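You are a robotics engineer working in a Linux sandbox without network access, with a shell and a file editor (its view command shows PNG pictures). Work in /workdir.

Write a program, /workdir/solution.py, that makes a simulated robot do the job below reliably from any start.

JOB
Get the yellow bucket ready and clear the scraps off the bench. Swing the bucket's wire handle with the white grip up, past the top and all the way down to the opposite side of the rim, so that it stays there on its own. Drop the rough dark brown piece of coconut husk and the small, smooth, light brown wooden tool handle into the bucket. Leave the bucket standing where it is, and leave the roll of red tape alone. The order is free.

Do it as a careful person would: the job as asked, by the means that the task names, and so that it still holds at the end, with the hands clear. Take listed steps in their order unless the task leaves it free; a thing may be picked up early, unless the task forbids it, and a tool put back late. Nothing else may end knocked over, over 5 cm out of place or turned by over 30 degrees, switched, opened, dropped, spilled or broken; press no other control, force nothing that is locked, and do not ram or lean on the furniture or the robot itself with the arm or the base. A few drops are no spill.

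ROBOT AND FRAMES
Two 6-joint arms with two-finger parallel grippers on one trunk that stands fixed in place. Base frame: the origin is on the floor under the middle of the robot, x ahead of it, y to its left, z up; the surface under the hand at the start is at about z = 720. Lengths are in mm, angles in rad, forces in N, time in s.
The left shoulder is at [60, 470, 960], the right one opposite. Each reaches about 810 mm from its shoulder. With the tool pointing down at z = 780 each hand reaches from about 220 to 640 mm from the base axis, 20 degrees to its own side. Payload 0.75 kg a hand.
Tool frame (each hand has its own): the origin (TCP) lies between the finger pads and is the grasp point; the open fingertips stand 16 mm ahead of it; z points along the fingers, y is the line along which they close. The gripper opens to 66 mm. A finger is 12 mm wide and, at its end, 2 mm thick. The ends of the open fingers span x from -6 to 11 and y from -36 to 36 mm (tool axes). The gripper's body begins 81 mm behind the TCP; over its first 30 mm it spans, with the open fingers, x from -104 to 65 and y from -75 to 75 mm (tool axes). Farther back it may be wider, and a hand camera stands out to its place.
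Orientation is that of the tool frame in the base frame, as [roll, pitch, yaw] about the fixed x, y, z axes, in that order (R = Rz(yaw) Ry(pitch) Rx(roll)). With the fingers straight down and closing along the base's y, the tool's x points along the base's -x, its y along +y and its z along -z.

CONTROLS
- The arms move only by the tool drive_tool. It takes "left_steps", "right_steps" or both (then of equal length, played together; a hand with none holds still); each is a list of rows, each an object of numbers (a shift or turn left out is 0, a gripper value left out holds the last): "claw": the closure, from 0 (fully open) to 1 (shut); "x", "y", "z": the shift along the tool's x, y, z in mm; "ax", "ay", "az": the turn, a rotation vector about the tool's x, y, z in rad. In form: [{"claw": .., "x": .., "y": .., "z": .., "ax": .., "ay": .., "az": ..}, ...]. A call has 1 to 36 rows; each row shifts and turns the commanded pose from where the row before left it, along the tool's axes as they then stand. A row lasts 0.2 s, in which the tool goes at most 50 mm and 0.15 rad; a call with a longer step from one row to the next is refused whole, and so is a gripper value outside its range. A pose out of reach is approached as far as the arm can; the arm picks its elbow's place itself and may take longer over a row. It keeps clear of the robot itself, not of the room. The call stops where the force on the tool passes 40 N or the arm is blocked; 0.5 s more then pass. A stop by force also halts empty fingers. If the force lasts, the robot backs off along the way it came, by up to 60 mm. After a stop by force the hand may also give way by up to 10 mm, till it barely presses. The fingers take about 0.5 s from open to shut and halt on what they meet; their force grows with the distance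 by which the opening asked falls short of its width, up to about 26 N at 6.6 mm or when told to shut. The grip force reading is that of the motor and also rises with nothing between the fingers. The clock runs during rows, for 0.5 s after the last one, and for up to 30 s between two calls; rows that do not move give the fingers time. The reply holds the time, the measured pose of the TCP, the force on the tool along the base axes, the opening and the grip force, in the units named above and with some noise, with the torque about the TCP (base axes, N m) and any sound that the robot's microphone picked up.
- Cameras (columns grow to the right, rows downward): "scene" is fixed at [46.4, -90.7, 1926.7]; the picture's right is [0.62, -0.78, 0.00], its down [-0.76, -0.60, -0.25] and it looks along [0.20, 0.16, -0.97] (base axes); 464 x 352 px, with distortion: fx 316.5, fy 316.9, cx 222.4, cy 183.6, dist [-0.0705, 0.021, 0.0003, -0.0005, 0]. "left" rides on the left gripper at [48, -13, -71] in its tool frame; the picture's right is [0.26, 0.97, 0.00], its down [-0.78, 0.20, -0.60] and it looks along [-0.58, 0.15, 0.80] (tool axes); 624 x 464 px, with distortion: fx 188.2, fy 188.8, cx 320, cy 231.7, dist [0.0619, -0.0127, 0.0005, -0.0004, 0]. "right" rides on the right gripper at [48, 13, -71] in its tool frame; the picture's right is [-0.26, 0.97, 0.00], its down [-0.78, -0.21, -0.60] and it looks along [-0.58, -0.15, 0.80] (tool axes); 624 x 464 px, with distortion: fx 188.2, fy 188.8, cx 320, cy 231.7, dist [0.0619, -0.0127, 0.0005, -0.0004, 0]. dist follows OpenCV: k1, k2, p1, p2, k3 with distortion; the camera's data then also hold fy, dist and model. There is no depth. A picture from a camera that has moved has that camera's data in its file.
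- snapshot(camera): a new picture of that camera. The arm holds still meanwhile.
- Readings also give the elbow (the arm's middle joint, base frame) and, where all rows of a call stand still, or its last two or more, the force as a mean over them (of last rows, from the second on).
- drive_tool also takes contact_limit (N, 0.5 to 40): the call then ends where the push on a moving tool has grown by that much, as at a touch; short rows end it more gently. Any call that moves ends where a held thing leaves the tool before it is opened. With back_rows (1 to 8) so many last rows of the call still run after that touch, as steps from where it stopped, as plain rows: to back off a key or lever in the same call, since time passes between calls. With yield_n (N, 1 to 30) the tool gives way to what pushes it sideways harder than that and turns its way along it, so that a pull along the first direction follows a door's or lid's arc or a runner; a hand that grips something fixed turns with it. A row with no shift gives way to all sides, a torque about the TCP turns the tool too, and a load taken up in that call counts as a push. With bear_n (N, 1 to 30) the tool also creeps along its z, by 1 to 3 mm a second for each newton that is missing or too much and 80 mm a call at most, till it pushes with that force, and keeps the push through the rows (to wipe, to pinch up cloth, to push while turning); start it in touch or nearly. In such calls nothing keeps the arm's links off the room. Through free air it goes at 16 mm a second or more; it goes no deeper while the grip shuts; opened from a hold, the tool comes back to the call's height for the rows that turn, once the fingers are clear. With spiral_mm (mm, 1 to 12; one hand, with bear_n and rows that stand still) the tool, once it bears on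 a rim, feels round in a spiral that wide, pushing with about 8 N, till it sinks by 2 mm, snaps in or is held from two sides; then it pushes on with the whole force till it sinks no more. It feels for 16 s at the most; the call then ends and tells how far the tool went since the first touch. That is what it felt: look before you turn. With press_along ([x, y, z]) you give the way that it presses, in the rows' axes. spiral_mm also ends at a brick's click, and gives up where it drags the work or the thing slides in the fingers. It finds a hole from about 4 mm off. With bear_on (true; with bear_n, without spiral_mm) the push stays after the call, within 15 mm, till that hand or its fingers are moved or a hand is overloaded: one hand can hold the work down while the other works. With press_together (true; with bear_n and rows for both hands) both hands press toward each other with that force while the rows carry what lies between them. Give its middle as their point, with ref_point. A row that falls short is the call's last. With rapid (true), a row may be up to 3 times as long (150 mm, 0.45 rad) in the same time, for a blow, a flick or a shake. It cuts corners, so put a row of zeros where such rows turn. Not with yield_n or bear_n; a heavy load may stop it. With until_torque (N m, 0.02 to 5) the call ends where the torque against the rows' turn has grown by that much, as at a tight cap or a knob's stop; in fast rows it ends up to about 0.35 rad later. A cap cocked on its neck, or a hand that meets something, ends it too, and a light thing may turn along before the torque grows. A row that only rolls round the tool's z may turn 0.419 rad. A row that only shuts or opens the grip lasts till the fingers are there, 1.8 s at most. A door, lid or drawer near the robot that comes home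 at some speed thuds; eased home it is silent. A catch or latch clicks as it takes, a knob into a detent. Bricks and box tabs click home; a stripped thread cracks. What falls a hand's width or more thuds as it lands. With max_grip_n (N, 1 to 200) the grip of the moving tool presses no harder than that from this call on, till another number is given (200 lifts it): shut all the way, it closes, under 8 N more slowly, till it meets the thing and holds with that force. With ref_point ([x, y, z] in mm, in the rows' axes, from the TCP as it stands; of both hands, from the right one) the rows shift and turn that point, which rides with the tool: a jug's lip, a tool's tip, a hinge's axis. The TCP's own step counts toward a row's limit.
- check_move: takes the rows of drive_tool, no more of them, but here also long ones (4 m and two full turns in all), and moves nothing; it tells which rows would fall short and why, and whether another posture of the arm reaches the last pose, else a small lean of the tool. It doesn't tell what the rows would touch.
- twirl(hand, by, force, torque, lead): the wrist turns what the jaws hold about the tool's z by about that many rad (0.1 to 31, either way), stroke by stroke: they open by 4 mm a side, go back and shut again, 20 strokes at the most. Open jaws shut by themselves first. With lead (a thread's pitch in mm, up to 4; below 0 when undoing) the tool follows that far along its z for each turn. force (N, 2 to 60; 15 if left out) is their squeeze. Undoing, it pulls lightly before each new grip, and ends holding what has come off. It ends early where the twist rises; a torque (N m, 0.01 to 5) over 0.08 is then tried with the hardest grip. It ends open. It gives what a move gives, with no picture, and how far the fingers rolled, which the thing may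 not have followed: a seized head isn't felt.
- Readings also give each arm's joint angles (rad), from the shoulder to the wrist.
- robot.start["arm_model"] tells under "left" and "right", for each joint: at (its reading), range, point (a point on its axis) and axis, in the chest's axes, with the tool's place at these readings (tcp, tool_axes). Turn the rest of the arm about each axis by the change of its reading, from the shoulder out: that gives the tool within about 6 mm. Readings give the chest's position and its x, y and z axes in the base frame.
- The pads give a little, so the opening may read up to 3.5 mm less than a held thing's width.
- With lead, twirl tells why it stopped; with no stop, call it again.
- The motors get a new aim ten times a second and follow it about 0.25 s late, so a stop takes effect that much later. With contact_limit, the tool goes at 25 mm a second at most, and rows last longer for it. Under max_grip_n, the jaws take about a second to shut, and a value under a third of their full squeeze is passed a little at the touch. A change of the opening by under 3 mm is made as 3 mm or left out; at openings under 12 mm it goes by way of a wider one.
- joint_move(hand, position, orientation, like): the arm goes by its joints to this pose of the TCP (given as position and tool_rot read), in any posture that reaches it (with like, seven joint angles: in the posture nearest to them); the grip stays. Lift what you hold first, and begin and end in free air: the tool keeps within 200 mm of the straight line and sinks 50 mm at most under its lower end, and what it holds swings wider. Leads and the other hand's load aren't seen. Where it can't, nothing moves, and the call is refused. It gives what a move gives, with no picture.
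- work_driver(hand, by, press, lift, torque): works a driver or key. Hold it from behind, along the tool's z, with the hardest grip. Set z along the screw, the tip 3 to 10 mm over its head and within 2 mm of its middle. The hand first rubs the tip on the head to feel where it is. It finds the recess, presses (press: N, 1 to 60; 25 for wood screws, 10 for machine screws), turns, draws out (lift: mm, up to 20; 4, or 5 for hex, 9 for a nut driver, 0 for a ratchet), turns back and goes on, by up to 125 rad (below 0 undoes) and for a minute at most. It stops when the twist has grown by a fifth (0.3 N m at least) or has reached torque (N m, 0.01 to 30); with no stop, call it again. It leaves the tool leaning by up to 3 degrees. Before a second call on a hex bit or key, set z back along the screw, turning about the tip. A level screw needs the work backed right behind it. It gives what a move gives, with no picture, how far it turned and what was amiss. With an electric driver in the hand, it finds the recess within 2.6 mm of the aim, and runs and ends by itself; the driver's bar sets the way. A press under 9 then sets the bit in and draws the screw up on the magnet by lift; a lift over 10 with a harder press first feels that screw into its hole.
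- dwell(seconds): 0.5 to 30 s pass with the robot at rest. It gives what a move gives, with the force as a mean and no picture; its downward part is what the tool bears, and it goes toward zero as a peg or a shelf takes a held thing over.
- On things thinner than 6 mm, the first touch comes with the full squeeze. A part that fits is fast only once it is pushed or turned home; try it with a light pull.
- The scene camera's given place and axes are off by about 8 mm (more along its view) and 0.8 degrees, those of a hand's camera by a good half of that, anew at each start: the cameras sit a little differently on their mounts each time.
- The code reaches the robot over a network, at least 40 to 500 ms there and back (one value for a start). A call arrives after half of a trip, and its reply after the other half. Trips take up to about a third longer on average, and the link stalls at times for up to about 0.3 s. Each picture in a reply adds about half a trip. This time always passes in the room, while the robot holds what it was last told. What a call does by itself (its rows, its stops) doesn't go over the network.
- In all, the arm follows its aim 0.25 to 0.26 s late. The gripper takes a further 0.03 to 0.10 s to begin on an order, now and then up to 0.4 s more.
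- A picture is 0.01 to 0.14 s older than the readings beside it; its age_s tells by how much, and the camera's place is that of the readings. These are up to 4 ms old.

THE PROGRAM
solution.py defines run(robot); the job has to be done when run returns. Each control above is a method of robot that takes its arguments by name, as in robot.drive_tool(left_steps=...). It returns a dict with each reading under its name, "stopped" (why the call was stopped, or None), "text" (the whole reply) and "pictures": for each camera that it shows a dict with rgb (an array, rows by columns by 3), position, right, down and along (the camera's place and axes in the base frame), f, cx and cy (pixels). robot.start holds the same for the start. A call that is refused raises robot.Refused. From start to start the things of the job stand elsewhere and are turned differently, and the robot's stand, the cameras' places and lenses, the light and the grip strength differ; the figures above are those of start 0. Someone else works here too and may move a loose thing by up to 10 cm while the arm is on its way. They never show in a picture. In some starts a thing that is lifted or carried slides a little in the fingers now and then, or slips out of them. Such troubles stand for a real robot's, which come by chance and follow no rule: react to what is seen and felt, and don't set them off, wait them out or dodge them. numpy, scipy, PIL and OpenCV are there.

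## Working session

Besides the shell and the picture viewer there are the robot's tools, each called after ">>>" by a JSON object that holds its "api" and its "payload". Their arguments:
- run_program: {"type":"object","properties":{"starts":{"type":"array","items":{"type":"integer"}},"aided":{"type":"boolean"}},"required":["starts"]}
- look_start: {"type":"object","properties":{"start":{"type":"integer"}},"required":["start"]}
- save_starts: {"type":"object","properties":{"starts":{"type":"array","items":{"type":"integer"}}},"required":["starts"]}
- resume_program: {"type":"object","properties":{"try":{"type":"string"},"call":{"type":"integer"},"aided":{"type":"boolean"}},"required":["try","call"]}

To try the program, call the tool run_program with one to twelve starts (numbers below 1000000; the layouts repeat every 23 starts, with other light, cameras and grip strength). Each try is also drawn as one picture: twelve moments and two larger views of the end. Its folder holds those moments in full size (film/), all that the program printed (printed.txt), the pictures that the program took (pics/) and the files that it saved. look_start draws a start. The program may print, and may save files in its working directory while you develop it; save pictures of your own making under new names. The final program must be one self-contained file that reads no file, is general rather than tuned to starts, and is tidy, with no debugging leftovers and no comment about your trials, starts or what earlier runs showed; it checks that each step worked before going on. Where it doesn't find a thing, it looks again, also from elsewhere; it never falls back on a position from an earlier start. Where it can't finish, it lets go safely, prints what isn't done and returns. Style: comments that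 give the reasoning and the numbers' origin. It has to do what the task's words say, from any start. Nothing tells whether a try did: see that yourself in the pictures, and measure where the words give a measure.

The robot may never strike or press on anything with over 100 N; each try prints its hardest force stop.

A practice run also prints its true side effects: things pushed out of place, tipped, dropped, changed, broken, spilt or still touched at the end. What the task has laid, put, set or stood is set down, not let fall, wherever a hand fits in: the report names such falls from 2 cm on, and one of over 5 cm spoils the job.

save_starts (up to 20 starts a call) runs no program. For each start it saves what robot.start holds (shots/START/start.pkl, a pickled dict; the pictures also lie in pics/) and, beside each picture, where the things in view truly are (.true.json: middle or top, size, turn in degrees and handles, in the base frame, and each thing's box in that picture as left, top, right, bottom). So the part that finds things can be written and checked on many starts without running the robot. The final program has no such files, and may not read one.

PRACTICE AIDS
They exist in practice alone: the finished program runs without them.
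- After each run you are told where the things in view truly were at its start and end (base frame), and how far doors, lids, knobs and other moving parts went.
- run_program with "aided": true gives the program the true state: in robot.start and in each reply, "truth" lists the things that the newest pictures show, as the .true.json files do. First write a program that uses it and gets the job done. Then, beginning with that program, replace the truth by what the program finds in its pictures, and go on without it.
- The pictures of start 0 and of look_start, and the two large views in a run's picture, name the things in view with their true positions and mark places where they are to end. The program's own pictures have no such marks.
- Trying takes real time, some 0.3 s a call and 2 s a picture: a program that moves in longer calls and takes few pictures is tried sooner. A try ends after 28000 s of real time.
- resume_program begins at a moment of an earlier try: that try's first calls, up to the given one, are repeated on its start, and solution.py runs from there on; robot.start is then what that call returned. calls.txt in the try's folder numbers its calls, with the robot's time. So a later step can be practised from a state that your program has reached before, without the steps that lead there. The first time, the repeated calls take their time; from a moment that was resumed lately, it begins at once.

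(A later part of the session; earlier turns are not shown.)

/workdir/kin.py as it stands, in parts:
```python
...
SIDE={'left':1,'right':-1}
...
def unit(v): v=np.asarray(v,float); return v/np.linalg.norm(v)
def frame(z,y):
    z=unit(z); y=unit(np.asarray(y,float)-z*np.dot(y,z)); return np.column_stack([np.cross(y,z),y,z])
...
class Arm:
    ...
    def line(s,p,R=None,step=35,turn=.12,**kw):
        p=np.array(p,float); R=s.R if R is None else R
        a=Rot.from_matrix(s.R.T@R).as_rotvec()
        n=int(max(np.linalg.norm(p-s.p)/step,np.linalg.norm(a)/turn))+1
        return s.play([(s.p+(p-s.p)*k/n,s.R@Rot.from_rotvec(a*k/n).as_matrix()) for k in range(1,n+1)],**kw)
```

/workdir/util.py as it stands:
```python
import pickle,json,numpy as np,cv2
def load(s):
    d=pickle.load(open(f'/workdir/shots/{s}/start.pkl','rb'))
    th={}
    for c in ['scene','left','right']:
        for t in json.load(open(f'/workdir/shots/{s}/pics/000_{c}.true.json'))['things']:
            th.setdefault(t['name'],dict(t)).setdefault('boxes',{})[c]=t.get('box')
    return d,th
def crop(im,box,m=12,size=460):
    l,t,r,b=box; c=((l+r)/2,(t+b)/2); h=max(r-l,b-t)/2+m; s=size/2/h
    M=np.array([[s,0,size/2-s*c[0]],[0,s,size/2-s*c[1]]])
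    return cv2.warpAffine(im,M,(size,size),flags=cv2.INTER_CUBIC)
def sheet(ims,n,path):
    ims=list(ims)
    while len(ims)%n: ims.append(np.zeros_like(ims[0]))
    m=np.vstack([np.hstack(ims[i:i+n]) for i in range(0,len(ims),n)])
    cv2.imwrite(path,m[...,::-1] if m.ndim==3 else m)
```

>>> {"api": "run_program", "payload": {"starts": [1], "aided": true}}

```text
start 1: the program ran to its end; ended at 32 s after 32 calls; force stops 0; side effects: none; picture: runs/004_start1/film.png
truly, at the start (base frame, mm): bucket handle middle [260.0, 12.0, 958.0], turned to 93.0 degrees (shut 93.0, open -93.0); piece of coconut husk middle [308.0, -209.0, 748.0], turned 123.0 degrees; bucket middle [392.0, 13.0, 852.0], turned -90.0 degrees; loose wooden handle middle [342.0, 195.0, 732.0], turned -90.0 degrees; insulating tape middle [272.0, -387.0, 729.0], turned -90.0 degrees
truly, at the end (base frame, mm): bucket handle middle [260.0, 12.0, 958.0], turned to 93.0 degrees (shut 93.0, open -93.0); piece of coconut husk middle [308.0, -209.0, 748.0], turned 123.0 degrees; bucket middle [392.0, 13.0, 852.0], turned -90.0 degrees; loose wooden handle middle [342.0, 195.0, 732.0], turned -90.0 degrees
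truly, parts that move: bucket handle turns from 93 (shut) to -93 (open) degrees: 93 at the start, 93 to 93 on the way, 93 at the end; tool drawer slides from 0 (shut) to 260 (open) mm: 0 at the start, 0 to 0 on the way, 0 at the end; tape drawer slides from 0 (shut) to 260 (open) mm: 0 at the start, 0 to 0 on the way, 0 at the end
ft_finger_gap: 66.0
left_gripper_force: 0.1
left_joint angles: [0.003, -0.335, 0.0, 1.587, -0.002, 1.901, 0.002]
left_elbow: [18.0, 470.1, 1263.0]
right_position: [300.4, -469.9, 1157.2]
right_tool_rot: [3.142, -0.009, 3.138]
right_ft_force: [-0.2, -0.1, -1.8]
right_mean force: [-0.94, -0.5, -1.94]
right_wrist_torque: [0.09, -0.33, 0.02]
right_finger_gap: 66.0
right_gripper_force: 0.1
right_joint angles: [0.0, -0.335, 0.0, 1.587, 0.0, 1.901, 0.002]
right_elbow: [17.1, -470.0, 1262.9]
right joints allow a turn about the tool's z of: [2.967, -2.967]
chest position: [0.0, -0.1, 959.9]
chest axes: [[1.0, 0.0, 0.0], [0.0, 1.0, 0.0], [0.0, 0.0, 1.0]]
right t 1.6 cmd [ 300.4 -469.9 1157.2] err [0. 0. 0.] [0. 0. 0.] F [-1.0, -0.6, -2.0] gap 66.0 None []
taken ['stopped', 'text', 'taken', 'truth', 'pictures']
right t 3.6 cmd [ 380. -350. 1050.] err [-2.5 -1.6  1.8] [-0.3  0.6 -0.1] F [-11.7, -4.7, -5.1] gap 66.0 None []
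right t 4.4 cmd [ 380. -350. 1050.] err [-1.4 -1.3  1.6] [-0.2  0.3 -0.1] F [-5.0, -3.4, -0.8] gap 66.0 None []
right t 5.2 cmd [ 380. -350. 1050.] err [-1.4 -1.3  1.6] [-0.2  0.3 -0.1] F [-5.0, -3.0, -0.8] gap 66.0 None []
right t 7.0 cmd [ 380. -350.  900.] err [0.7 0.  4.3] [ 0.  -0.3  0. ] F [1.0, 2.4, 5.9] gap 66.0 None []
right t 8.3 cmd [ 380. -350.  830.] err [2.9 0.8 5.3] [ 0.1 -0.4  0. ] F [3.1, 1.9, 5.0] gap 66.0 None []
right t 11.3 cmd [ 380. -350.  900.] err [ -3.3  -1.9 -10.2] [-1.   1.6 -0.5] F [-1.2, 0.1, -10.4] gap 66.0 None []
right t 15.4 cmd [ 380. -350.  900.] err [-2.2 -1.9 -8.1] [-0.8  1.4  0.7] F [3.0, 1.7, -6.1] gap 66.0 None []
right t 17.6 cmd [ 330. -350. 1120.] err [ 2.6  2.7 -7.9] [-0.9  1.  -0.4] F [0.3, -1.1, -8.2] gap 66.0 None []
right t 21.7 cmd [ 193.1  -10.9 1114.7] err [-0.5 -2.8 -5.8] [-1.  -0.1 -0.7] F [0.6, -14.5, -4.9] gap 66.0 None []
right t 23.3 cmd [ 191.2  -14.4 1008.3] err [ 1.3 -1.1  1.1] [-0.2 -0.4 -0.5] F [0.5, 3.4, 5.5] gap 66.0 None []
right t 24.8 cmd [210.4  -5.8 994.8] err [-1.7 -3.8 -2.8] [-1.  -0.5 -0.2] F [-1.4, -11.5, 1.0] gap 66.0 None []
right t 25.9 cmd [210.4  -5.8 994.8] err [-1.4 -3.5 -4. ] [-1.1 -0.5 -0. ] F [-1.7, -16.0, -0.7] gap 33.0 None []
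right t 27.1 cmd [210.4  -5.8 994.8] err [-1.4 -3.1 -3.7] [-1.1 -0.6 -0. ] F [-0.9, -14.7, -0.3] gap 0.0 None []
right t 28.6 cmd [ 193.1  -10.9 1114.7] err [ -0.6   2.8 -20.3] [-2.6 -0.7  0.1] F [1.0, -0.6, -8.8] gap 66.0 None []
right t 31.4 cmd [ 392.  -47. 1095.] err [-1.5  0.2 -2.6] [-1.  -0.3  0.1] F [-7.7, -6.7, -3.7] gap 66.0 None []
```

```bash
cd /workdir; ls runs/004_start1 runs/004_start1/pics | head -50 | tr '\n' ' '; head -c 300 runs/004_start1/printed.txt; python3 -c "
from util import *
L=pickle.load(open('runs/004_start1/log.pkl','rb'))
ims=[r['pictures']['right']['rgb'] for r in L if 'right' in r['pictures']]
print(len(ims),L[0]['taken'])
sheet([ims[i] for i in (1,2,4,7,8,9,10,11,13)],3,'pics/z.png')"
```

```text
runs/004_start1: calls.txt film film.png log.pkl pics printed.txt solution.py  runs/004_start1/pics: 000_left.json 000_left.png 000_right.json 000_right.png 000_scene.json 000_scene.png 003_right.json 003_right.png 008_right.json 008_right.png 010_right.json 010_right.png 012_right.json 012_right.png 015_right.json 015_right.png 017_right.json 017_right.png 020_right.json 020_right.png 022_right.json 022_right.png 025_right.json 025_right.png 026_scene.json 026_scene.png 028_right.json 028_right.png 030_right.json 030_right.png 032_right.json 032_right.png 035_right.json 035_right.png 037_right.json 037_right.png [{'name': 'bucket handle', 'centre': [260.0, 12.0, 958.0], 'handles': [[247.0, 13.0, 957.0]], 'moves': 'turns', 'axis': [0.0, -1.0, 0.0], 'pivot': [392.0, 13.0, 965.0], 'now': 93.0, 'shut_open': [93.0, -93.0]}, {'name': 'piece of coconut husk', 'centre': [308.0, -209.0, 748.0], 'size': [139.0, 27.0,14 
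```

View /workdir/pics/z.png

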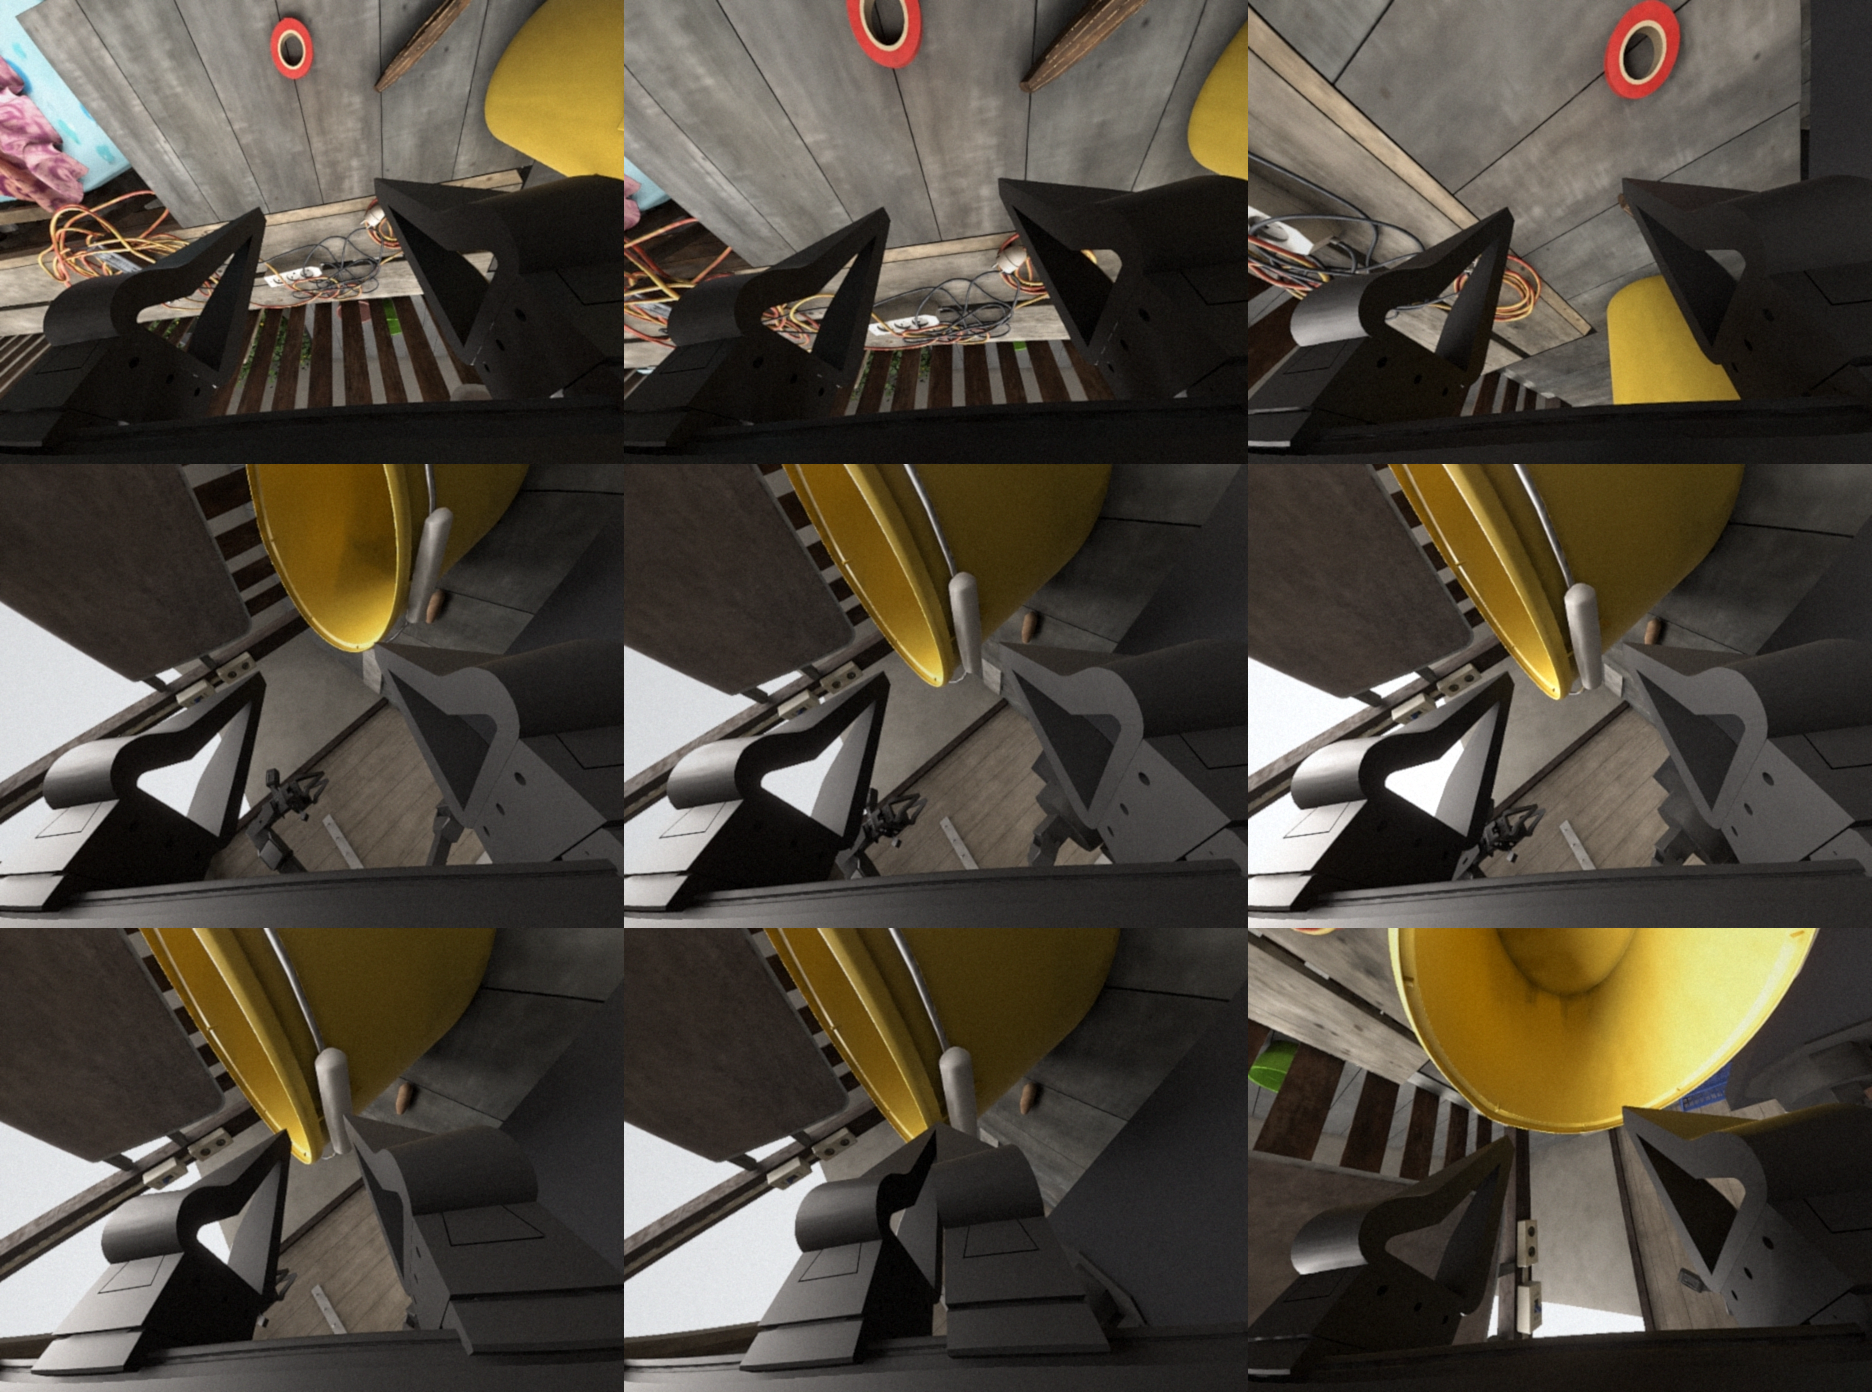

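View /workdir/runs/004_start1/film.png

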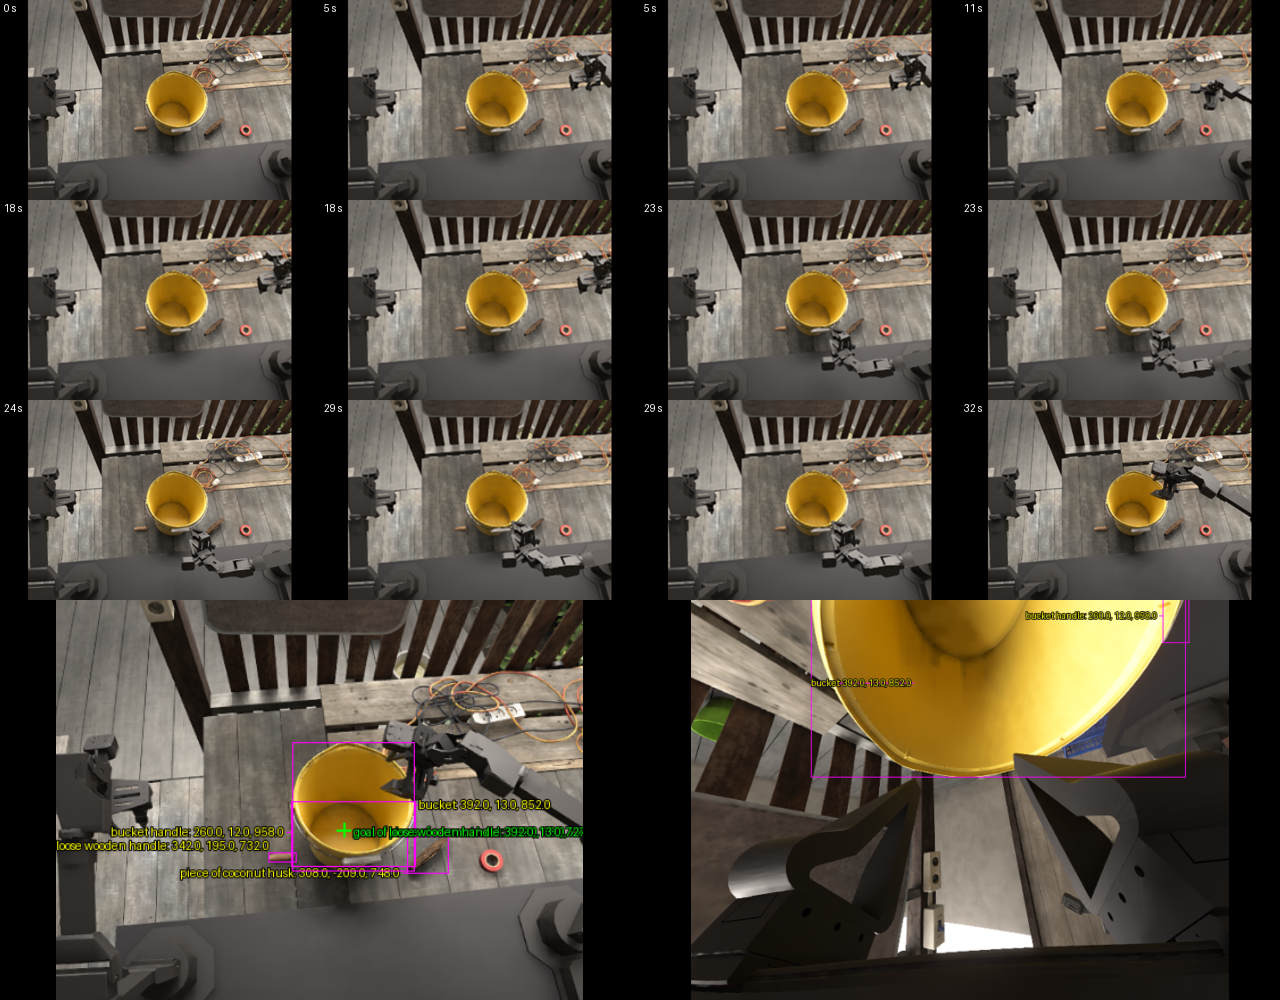

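```bash
cd /workdir; cat >> util.py <<'E'
def proj(p,P,pos=None,C=None):
    C=np.array([p['right'],p['down'],p['along']]) if C is None else C
    X=(np.asarray(P,float)-(p['position'] if pos is None else pos))@C.T
    x=X[...,0]/X[...,2];y=X[...,1]/X[...,2];r=x*x+y*y;k1,k2,p1,p2,k3=p['dist'];g=1+k1*r+k2*r*r
    return np.stack([p['cx']+p['f']*(x*g+2*p1*x*y+p2*(r+2*x*x)),p['cy']+p['fy']*(y*g+p1*(r+2*y*y)+2*p2*x*y)],-1)
def top(p,c,z,half,res):
    a=np.arange(half,-half,-res);X,Y=np.meshgrid(a,a,indexing='ij')
    uv=proj(p,np.stack([X+c[0],Y+c[1],0*X+z],-1)).astype(np.float32)
    return cv2.remap(p['rgb'],uv[...,0],uv[...,1],cv2.INTER_CUBIC)
E
python3 - <<'E'
from util import *
ims=[]
for s in (4,20,11):
    d,th=load(s); ims.append(top(d['pictures']['scene'],th['bucket']['centre'],985,180,.6))
for s in (4,13):
    d,th=load(s); ims.append(top(d['pictures']['scene'],np.array(th['bucket']['centre'])+[0,-150,0],720,600,2))
    for k in range(0,600,50):
        cv2.line(ims[-1],(k,0),(k,8),(255,0,0));cv2.line(ims[-1],(0,k),(8,k),(255,0,0))
d,th=load(4);ims.append(top(d['pictures']['scene'],[0,-100],893,600,2))
for i in ims[:3]: cv2.circle(i,(300,300),int(132/.6),(255,0,0),1)
sheet(ims,3,'pics/z.png')
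# radial profile of the yellow outline
prof=[]
for s in (4,5,6,7,11,17,19,20):
    d,th=load(s); im=top(d['pictures']['scene'],th['bucket']['centre'],985,200,.5).astype(float)
    y=(np.minimum(im[...,0],im[...,1])-im[...,2])
    m=(y>45).astype(np.uint8); c=max(cv2.findContours(m,cv2.RETR_EXTERNAL,cv2.CHAIN_APPROX_NONE)[0],key=cv2.contourArea)[:,0]
    P=200-c[:,::-1]*.5; a=np.degrees(np.arctan2(P[:,1],P[:,0])); k=np.abs(a)>45
    for it in range(5):
        A=np.c_[2*P[k],np.ones(k.sum())]; v=np.linalg.lstsq(A,(P[k]**2).sum(1),rcond=None)[0]; r=np.sqrt(v[2]+v[:2]@v[:2]); rr=np.hypot(*(P-v[:2]).T); k=(np.abs(rr-r)<3)&(np.abs(a)>45)
    a=np.degrees(np.arctan2(*(P-v[:2]).T[::-1]))
    print(s,v[:2].round(1),r.round(1),[round(np.median(rr[np.abs(a-t)<3])-r) for t in range(-60,61,8)])
E
```

```text
4 [-1.9 -1.4] 141.8 [-1, -1, -1, -2, -1, 0, 3, 7, 7, 4, 0, 0, -1, -2, -1, 0]
5 [6.1 3.6] 140.9 [-4, -3, -2, -2, -3, 0, 3, 7, 7, 3, 0, -1, 0, -1, 0, 0]
6 [-0.9  1. ] 141.6 [-1, -2, -4, 1, 1, 2, 4, 8, 8, 5, 1, 0, 0, 0, 0, 0]
7 [12.7  8.1] 140.6 [-2, -1, -1, -1, 0, 1, 4, 8, 9, 5, 2, 0, 0, 0, 0, 1]
11 [16.9 -0.3] 141.5 [0, -1, -2, -3, -1, 1, 4, 7, 8, 4, 0, -2, -1, 0, 0, -1]
17 [ 8.2 -3.8] 139.7 [-1, 0, 0, 0, 0, 2, 5, 8, 9, 5, 2, 1, 0, 0, 0, 0]
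19 [14.5  3.2] 135.9 [-3, -3, -5, -4, -8, -5, 0, 2, 1, -1, -3, -4, -4, -3, -3, -3]
20 [-11.6 -13.6] 140.1 [-1, -1, 1, 0, 0, 0, 4, 8, 7, 3, 1, -1, 0, 0, 0, 0]
```

View /workdir/pics/z.png

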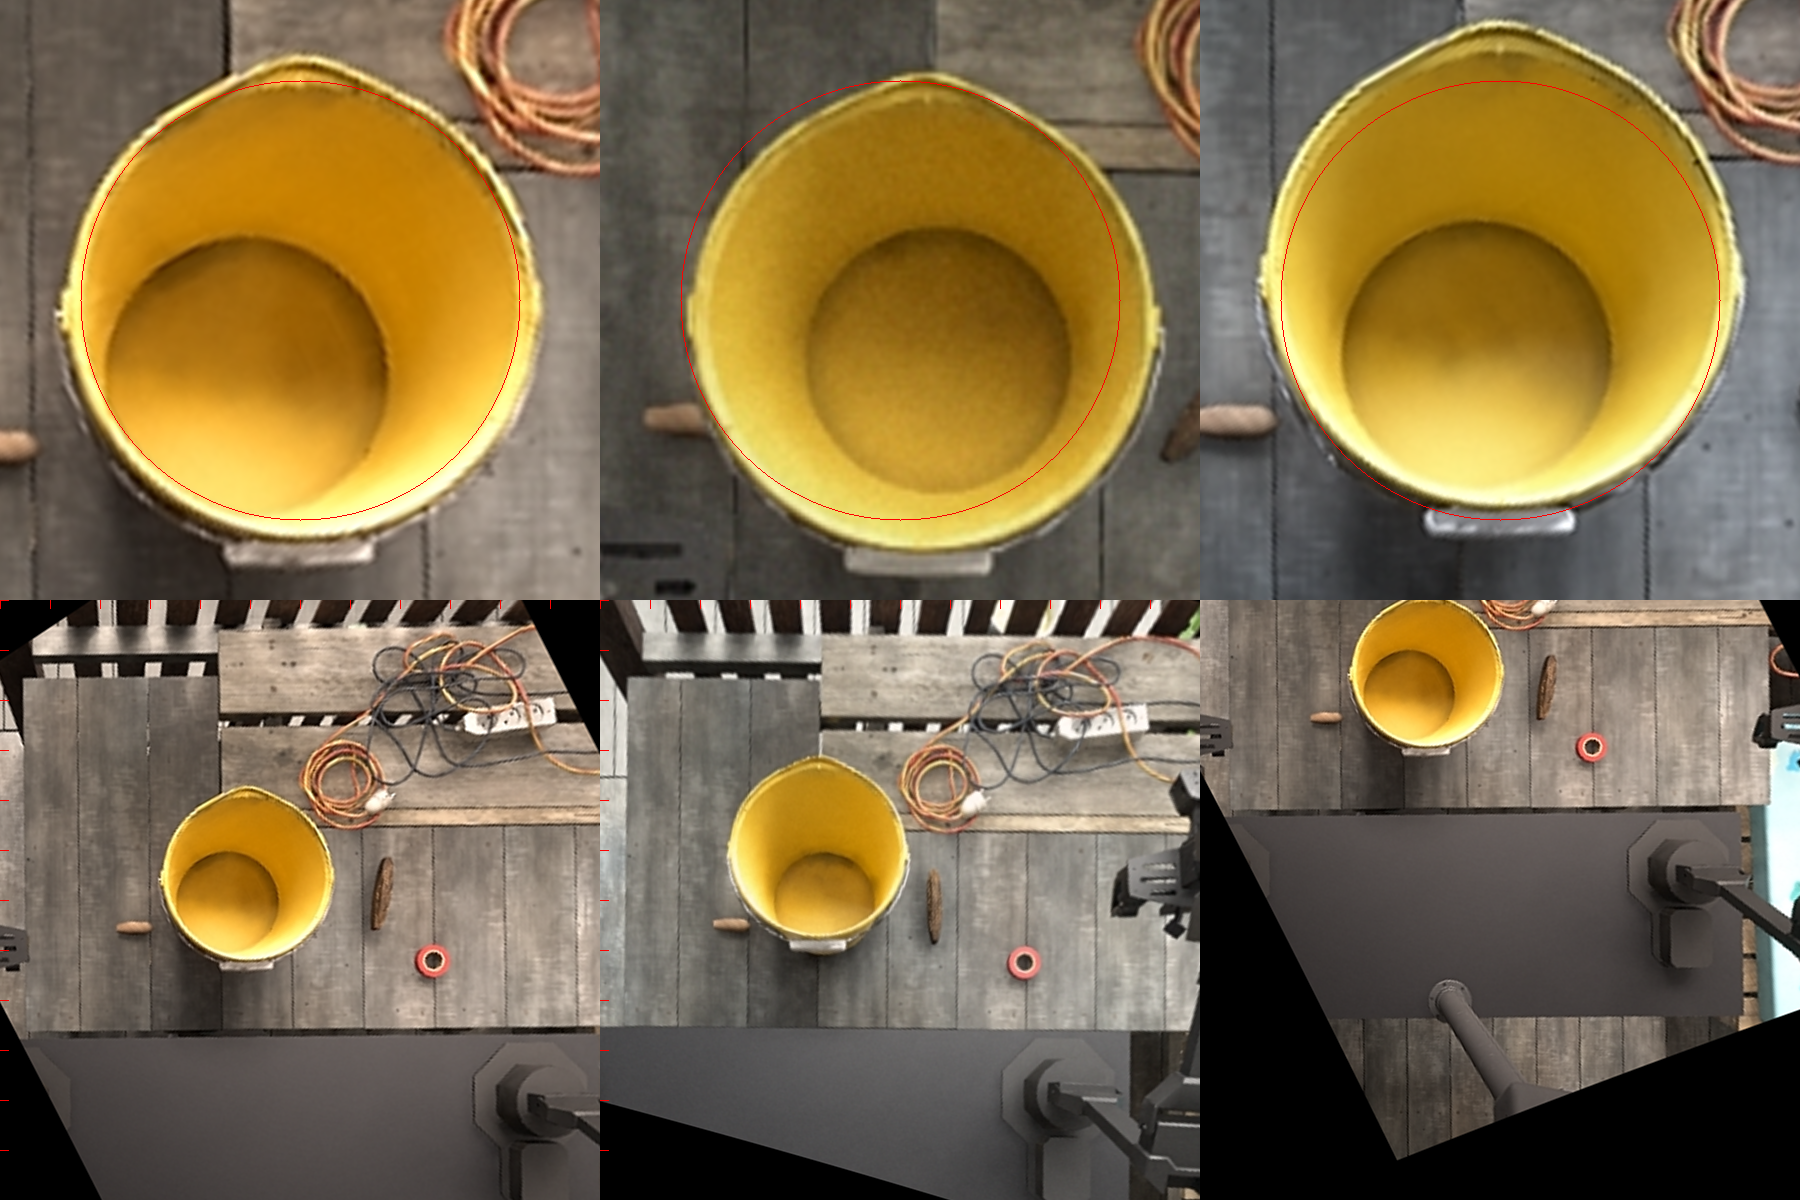

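```bash
cd /workdir; cat > fing.py <<'E'
from util import *
from kin import *
from scipy.optimize import minimize
from scipy.ndimage import map_coordinates
np.set_printoptions(precision=2,suppress=True,linewidth=200)
def edges(m):
    a,b,c,w=m; P=[];Q=[]
    for sg in(1,-1):
        for x in np.linspace(-4,4,8): P.append([x,sg*33,16]);Q.append([0,-sg*.5,.85])
        for s in np.linspace(2,45,12): P.append([-6-a*s,sg*33,16-s]);Q.append([-.7,-sg*.7,0])
        for s in np.linspace(2,30,12): P.append([6+b*s,sg*(33+w+c*s),16-s]);Q.append([.7,sg*.7,0])
    return np.array(P),np.array(Q)
def score(p,g,C,T,m,e):
    P,Q=edges(m); T=np.atleast_2d(T)[:,None]
    f=lambda X:map_coordinates(g,np.moveaxis(proj(p,X[None]-T,np.zeros(3),C)[...,::-1],-1,0),order=1,mode='nearest')
    return np.tanh((f(P+e*Q)-f(P-e*Q))/.8).mean(1)
def calib(p,t0,C,m):
    g=np.log(p['rgb'].mean(2)+10); t=t0
    for n,st,e in((8,2,1.5),(4,.6,.7),(4,.2,.5)):
        a=np.arange(-n,n+1)*st; T=t+np.stack(np.meshgrid(a,a,a),-1).reshape(-1,3)
        s=score(p,cv2.GaussianBlur(g,(0,0),e*1.5),C,T,m,e); t=T[s.argmax()]
    return t,s.max()
if __name__=='__main__':
    D=[]
    for s in range(23):
        d,_=load(s)
        for h in SIDE:
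            p=d['pictures'][h];R=Rot.from_euler('xyz',d[h+'_tool_rot']).as_matrix()
            D.append((p,R.T@(p['position']-d[h+'_position']),np.array([p['right'],p['down'],p['along']])@R))
    m=np.array([.1,.1,.45,1.])
    G=[cv2.GaussianBlur(np.log(p['rgb'].mean(2)+10),(0,0),1.5) for p,_,_ in D]
    for it in range(1):
        r=[calib(*x,m) for x in D]; print(m,np.mean([x[1] for x in r]))
    ims=[]
    for (p,t0,C),(t,s) in list(zip(D,r))[:6]:
        print(t-t0,s)
        im=cv2.resize((255*(p['rgb']/255.)**.5).astype(np.uint8),None,fx=2,fy=2)
        for u in proj(p,edges(m)[0],t,C): cv2.circle(im,tuple(np.int32(u*2+1)),2,(255,0,0),-1)
        ims.append(im[300:750,350:980])
    sheet(ims,3,'pics/z.png')
E
time python3 fing.py
```

```text
[0.1  0.1  0.45 1.  ] 0.40480020140788825
[-8.8  3.8 11.2] 0.38058917071719456
[-4.4 -2.4  2. ] 0.39524953036422583
[-11.6   1.6   6.8] 0.4632684354598703
[  0.2   2.4 -12.4] 0.3741402456313615
[-8.4 -0.6  2.8] 0.4415176852557775
[-6.6  0.  -0.2] 0.47348789359492194
real	0m7.157s
user	0m5.869s
sys	0m1.357s
```

View /workdir/pics/z.png

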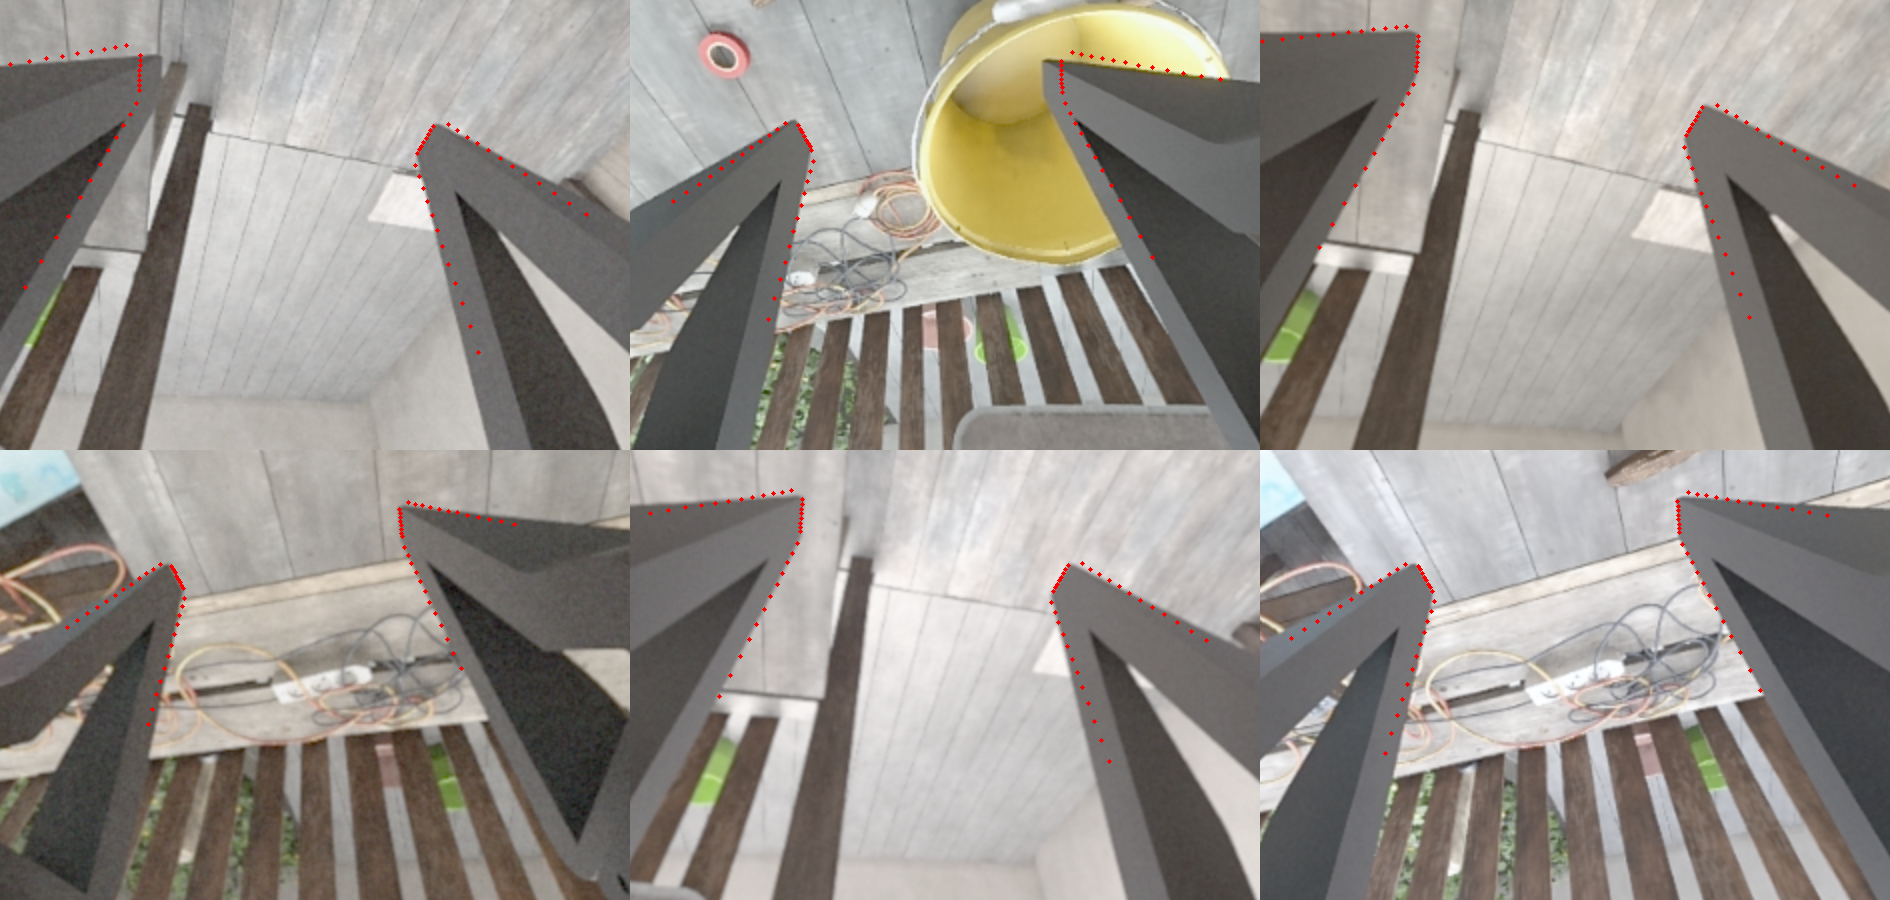

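```bash
cd /workdir; cat >> util.py <<'E'
def rays(p,uv,C=None):
    C=np.array([p['right'],p['down'],p['along']]) if C is None else C
    K=np.array([[p['f'],0,p['cx']],[0,p['fy'],p['cy']],[0,0,1]])
    n=cv2.undistortPointsIter(np.asarray(uv,float).reshape(-1,1,2),K,np.asarray(p['dist'],float),None,None,(3,30,1e-4))[:,0]
    d=np.c_[n,np.ones(len(n))]@C
    return d/np.linalg.norm(d,axis=1,keepdims=True)
E
cat > fing2.py <<'E'
from fing import *
from scipy.optimize import least_squares
D=[]
for s in range(23):
    d,_=load(s)
    for h in SIDE:
        p=d['pictures'][h];R=Rot.from_euler('xyz',d[h+'_tool_rot']).as_matrix()
        D.append((p,R.T@(p['position']-d[h+'_position']),np.array([p['right'],p['down'],p['along']])@R))
m=np.array([.15,.05,.45,0.5]); P,Q=edges(m)
idx=[(0,7),(8,17),(20,29),(32,39),(40,49),(52,61)]
obs=[];T0=[]
for p,t0,C in D:
    t,s=calib(p,t0,C,m); uv=proj(p,P,t,C); uq=proj(p,P+Q,t,C); g=cv2.GaussianBlur(p['rgb'].mean(2),(0,0),.7); L=[]
    for i,j in idx:
        a,b=uv[i],uv[j]; n=unit([-(b-a)[1],(b-a)[0]]); n*=np.sign(n@(uq[i]-a))
        o=np.arange(-14,14.1,.25); A,B=[x.ravel() for x in np.meshgrid(o,o)]
        if j-i==7: k=np.abs(A-B)<.3; A,B=A[k],B[k]
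        w=np.linspace(0,1,30); X=a+(b-a)*w[:,None]+(A[:,None]*(1-w)+B[:,None]*w)[...,None]*n
        f=lambda X:map_coordinates(g,[X[...,1],X[...,0]],order=1)
        sc=(f(X+n*.7)-f(X-n*.7)).mean(1); k=sc.argmax(); L.append(rays(p,X[k,[0,-1]],C))
    obs.append(L);T0.append(t)
obs=np.array(obs);T0=np.array(T0);N=np.array([x[1] for x in D])
def lines(m):
    a,b,c,w,x0,x1,e=m; O=[];V=[]
    for sg in(1,-1):
        O+=[[0,sg*33,16],[x0,sg*33,16],[x1,sg*(33+w),16]];V+=[[1,0,0],[-a,sg*e,-1],[b,sg*c,-1]]
    return np.array(O),np.array(V)
def res(v,full=True):
    O,V=lines(v[:7]);T=v[7:7+138].reshape(-1,3);W=v[145:].reshape(-1,3)
    n=np.cross(O[None]-T[:,None],V[None]);n/=np.linalg.norm(n,axis=2,keepdims=True)
    ob=obs+np.cross(np.radians(W)[:,None,None],obs)
    r=(ob*n[:,:,None]).sum(-1)*188
    if not full: return r
    return np.r_[r.ravel(),(W*RW).ravel(),(v[4]+v[5])*10,((T-N)*.05).ravel()]
for RW in (10,.7):
    r=least_squares(res,np.r_[m,-6,6,0,T0.ravel(),np.zeros(138)],loss='soft_l1',f_scale=.5,max_nfev=60)
    T=r.x[7:145].reshape(-1,3)-N
    print(r.x[:7].round(3).tolist(),T[0::2].mean(0),T[1::2].mean(0),T.std(0),np.abs(T).max(0),r.x[145:].std()); print(np.median(np.abs(res(r.x,False)),0).ravel(),np.abs(res(r.x,False)).max((1,2)))
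    print(np.array([x[2]@t for x,t in zip(D,T)]).std(0))
np.save('camT.npy',T)
E
time python3 fing2.py
```

```text
[0.357, 0.196, 0.442, 2.442, -4.839, 4.841, 0.096] [-3.79  0.89  1.23] [-3.43  0.92 -1.42] [3.9  2.5  5.53] [12.4   6.88 12.54] 0.011360765588513594
[0.15 0.17 0.1  0.16 0.19 0.21 0.13 0.19 0.1  0.23 0.22 0.34] [ 8.57  1.    0.53  0.74  0.27  1.08  0.37  0.55  0.61  1.47  5.6   0.32  0.15  3.53  0.25  0.51  0.54  0.41  0.61 11.16  0.73  0.7   0.18  6.44  0.78  2.37  0.28  0.63  0.27  4.32  0.44  0.69  0.19
  0.58  0.5   0.32  0.41  0.77  0.69  0.22  0.63  3.1   0.56  0.45  0.63  0.31]
[2.57 3.04 6.1 ]
[0.356, 0.197, 0.44, 2.754, -4.794, 4.796, 0.097] [-3.7   0.74  1.  ] [-3.19  0.75 -1.39] [3.9  2.48 5.47] [12.41  6.88 12.62] 0.2906670356569079
[0.11 0.08 0.08 0.07 0.05 0.07 0.07 0.09 0.09 0.09 0.1  0.08] [ 6.46  0.34  0.16  0.2   0.14  0.94  0.22  0.21  0.25  1.53  5.87  0.15  0.15  4.77  0.22  0.22  0.41  0.17  0.1  11.11  0.1   0.36  0.13  6.93  0.17  1.85  0.18  0.52  0.18  4.46  0.21  0.31  0.15
  0.38  0.23  0.38  0.24  0.39  0.22  0.14  0.44  1.8   0.16  0.41  0.21  0.23]
[2.52 3.02 6.07]
real	0m15.968s
user	0m18.454s
sys	0m1.398s
```

```bash
cd /workdir; cat > bfit.py <<'E'
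from util import *
from kin import *
import fing
from scipy.optimize import least_squares
np.set_printoptions(precision=2,suppress=True,linewidth=200)
def edges(m):
    P=[];Q=[]
    for sg in(1,-1):
        for x in np.linspace(0,7,8): P.append([x,sg*33,16]);Q.append([0,-sg*.5,.85])
        for s in np.linspace(2,40,12): P.append([-1.3-.356*s,sg*(33+.097*s),16-s]);Q.append([-.7,-sg*.7,0])
        for s in np.linspace(2,28,12): P.append([8.3+.197*s,sg*(35.6+.44*s),16-s]);Q.append([.7,sg*.7,0])
    return np.array(P),np.array(Q)
fing.edges=edges
L=[r['pictures']['right'] for r in pickle.load(open('runs/004_start1/log.pkl','rb')) if 'right' in r['pictures']]
d,th=load(1);p=d['pictures']['right'];R=Rot.from_euler('xyz',d['right_tool_rot']).as_matrix()
t0,C0=R.T@(p['position']-d['right_position']),np.array([p['right'],p['down'],p['along']])@R
for i in (0,1,2,4): print(fing.calib(L[i],t0,C0,0))
t,_=fing.calib(L[1],t0,C0,0)
B=np.array([392.3,12.6,720])
def yellow(rgb):
    f=cv2.GaussianBlur(rgb.astype(np.float32),(0,0),.8);r,g,b=f[...,0],f[...,1],f[...,2]
    m=(((g-b)>.4*g+4)|((g-b)>60))&(r<1.75*g)&(r>.95*g)
    return m.astype(np.uint8)
A=np.radians(np.arange(-180,180,3.))
def ring(r,z,sp=0): rr=r+sp*np.exp(-(A/.23)**2); return np.c_[rr*np.cos(A),rr*np.sin(A),0*A+z]
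def hulld(P,c,D):
    V=P-c; V/=np.linalg.norm(V,axis=1,keepdims=True); F=frame(V.mean(0),[0.1,1,0.2]); X=V@F
    k=cv2.convexHull((X[:,:2]/X[:,2:]).astype(np.float32),returnPoints=False)[:,0]
    n=np.cross(V[k],V[np.roll(k,1)]); n/=np.linalg.norm(n,axis=1,keepdims=True); n*=-np.sign(n@F[:,2])[:,None]
    return (D@n.T).max(1)
def capd(a,b,r,c,D):
    S=a+(b-a)*np.linspace(0,1,80)[:,None]-c; l=np.linalg.norm(S,axis=1)
    return (np.arccos(np.clip(D@(S/l[:,None]).T,-1,1))-np.arcsin(r/l)).min(1)
obs=[];use=(0,1,6,7,8,9,13)
for i in use:
    p=L[i];C=np.array([p['right'],p['down'],p['along']]);c=p['position']+C.T@C0@(t-t0)
    m=yellow(p['rgb']); mo=cv2.morphologyEx(m,cv2.MORPH_OPEN,np.ones((5,5))); n,lab,st,_=cv2.connectedComponentsWithStats(cv2.morphologyEx(mo,cv2.MORPH_CLOSE,np.ones((15,15))))
    m=m&(lab==1+st[1:,4].argmax())
    cs=np.vstack(cv2.findContours(m,cv2.RETR_LIST,cv2.CHAIN_APPROX_NONE)[0])[:,0]; H=cv2.convexHull(cs)
    dd=np.array([cv2.pointPolygonTest(H,tuple(map(float,u)),True) for u in cs])
    ok=(cs.min(1)>2)&(cs[:,0]<620)
    G=None
    if i in(7,8,9):
        hm=np.zeros_like(m);cv2.fillConvexPoly(hm,H,1); g=cv2.morphologyEx(hm&(1-m),cv2.MORPH_OPEN,cv2.getStructuringElement(2,(13,13)))
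        g=cv2.dilate(g,np.ones((3,3))); G=cs[g[cs[:,1],cs[:,0]]>0]
    obs.append((p,c,C,cs[ok&(dd<2)][::2],G))
def model(v):
    return np.vstack([ring(v[0],265,v[1]),ring(v[0],257,v[1]),ring(v[2],0)])+B, B+[-v[3],-v[5],v[4]],B+[-v[3],v[5],v[4]],v[6]
def res(v):
    P,a,b,r=model(v);out=[[(v[0]-139)*1]]
    for (p,c,C,cs,G),w in zip(obs,v[7:].reshape(-1,6)):
        Rw=Rot.from_rotvec(np.radians(w[3:])).as_matrix()
        out.append(hulld(P,c+w[:3],rays(p,cs)@Rw.T)*188+.5)
        if G is not None: out.append(capd(a,b,r,c+w[:3],rays(p,G)@Rw.T)*188-.5)
        out.append(w/[10,10,10,4,4,4])
    return np.concatenate(out)
v=np.r_[139,8,95,150,237,37,8,np.zeros(6*len(obs))]
for fs in(8,2,.7): v=least_squares(res,v,loss='cauchy',f_scale=fs,max_nfev=25,diff_step=None).x
print(v[:7]);P,a,b,r=model(v);ims=[]
for (p,c,C,cs,G),w in zip(obs,v[7:].reshape(-1,6)):
    Rw=Rot.from_rotvec(np.radians(w[3:])).as_matrix(); print(w,'tcp',w[:3]+(Rw-np.eye(3))@(-C.T@C0@t))
    im=p['rgb'].copy(); im[cs[:,1],cs[:,0]]=(0,255,0)
    if G is not None: im[G[:,1],G[:,0]]=(0,0,255)
    for u in proj(p,np.vstack([P,a,b]),c+w[:3],C@Rw.T):
        if abs(u).max()<2000: cv2.circle(im,tuple(np.int32(u.round())),1,(255,0,0),-1)
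    ims.append(im[:300])
sheet(ims[1:],3,'pics/z.png')
E
time python3 bfit.py
```

```text
(array([ 51.87,  15.3 , -81.08]), np.float64(0.5078094760109004))
(array([ 51.87,  15.3 , -81.08]), np.float64(0.5760377644301653))
(array([ 51.87,  15.3 , -81.28]), np.float64(0.6105220215388345))
(array([ 51.87,  15.3 , -81.28]), np.float64(0.5858037273631489))
[134.88  21.04 105.14 159.5  255.43  53.31   8.91]
[-0.37  1.01 -3.04 -1.8   1.71  0.97] tcp [-2.53 -0.73 -4.01]
[-1.76 -2.82  3.84 -2.56  1.24  1.33] tcp [-3.12 -5.28  3.51]
[-1.02 -0.8  -4.8  -2.32  0.75  1.15] tcp [-1.72 -3.11 -4.71]
[  6.04 -18.98  -4.07   0.12  -2.68   2.13] tcp [  4.16 -16.82  -1.25]
[13.73 -9.4  11.08 -1.49 -1.1   2.74] tcp [10.46 -7.28 10.16]
[ 0.41 42.29 15.71 -3.47 -0.52 -7.18] tcp [ 9.58 33.12 11.94]
[ 53.63  -6.25 -89.86   6.59 -14.86   8.43] tcp [ 47.5    3.24 -68.36]
real	0m8.418s
user	0m14.027s
sys	0m0.200s
```

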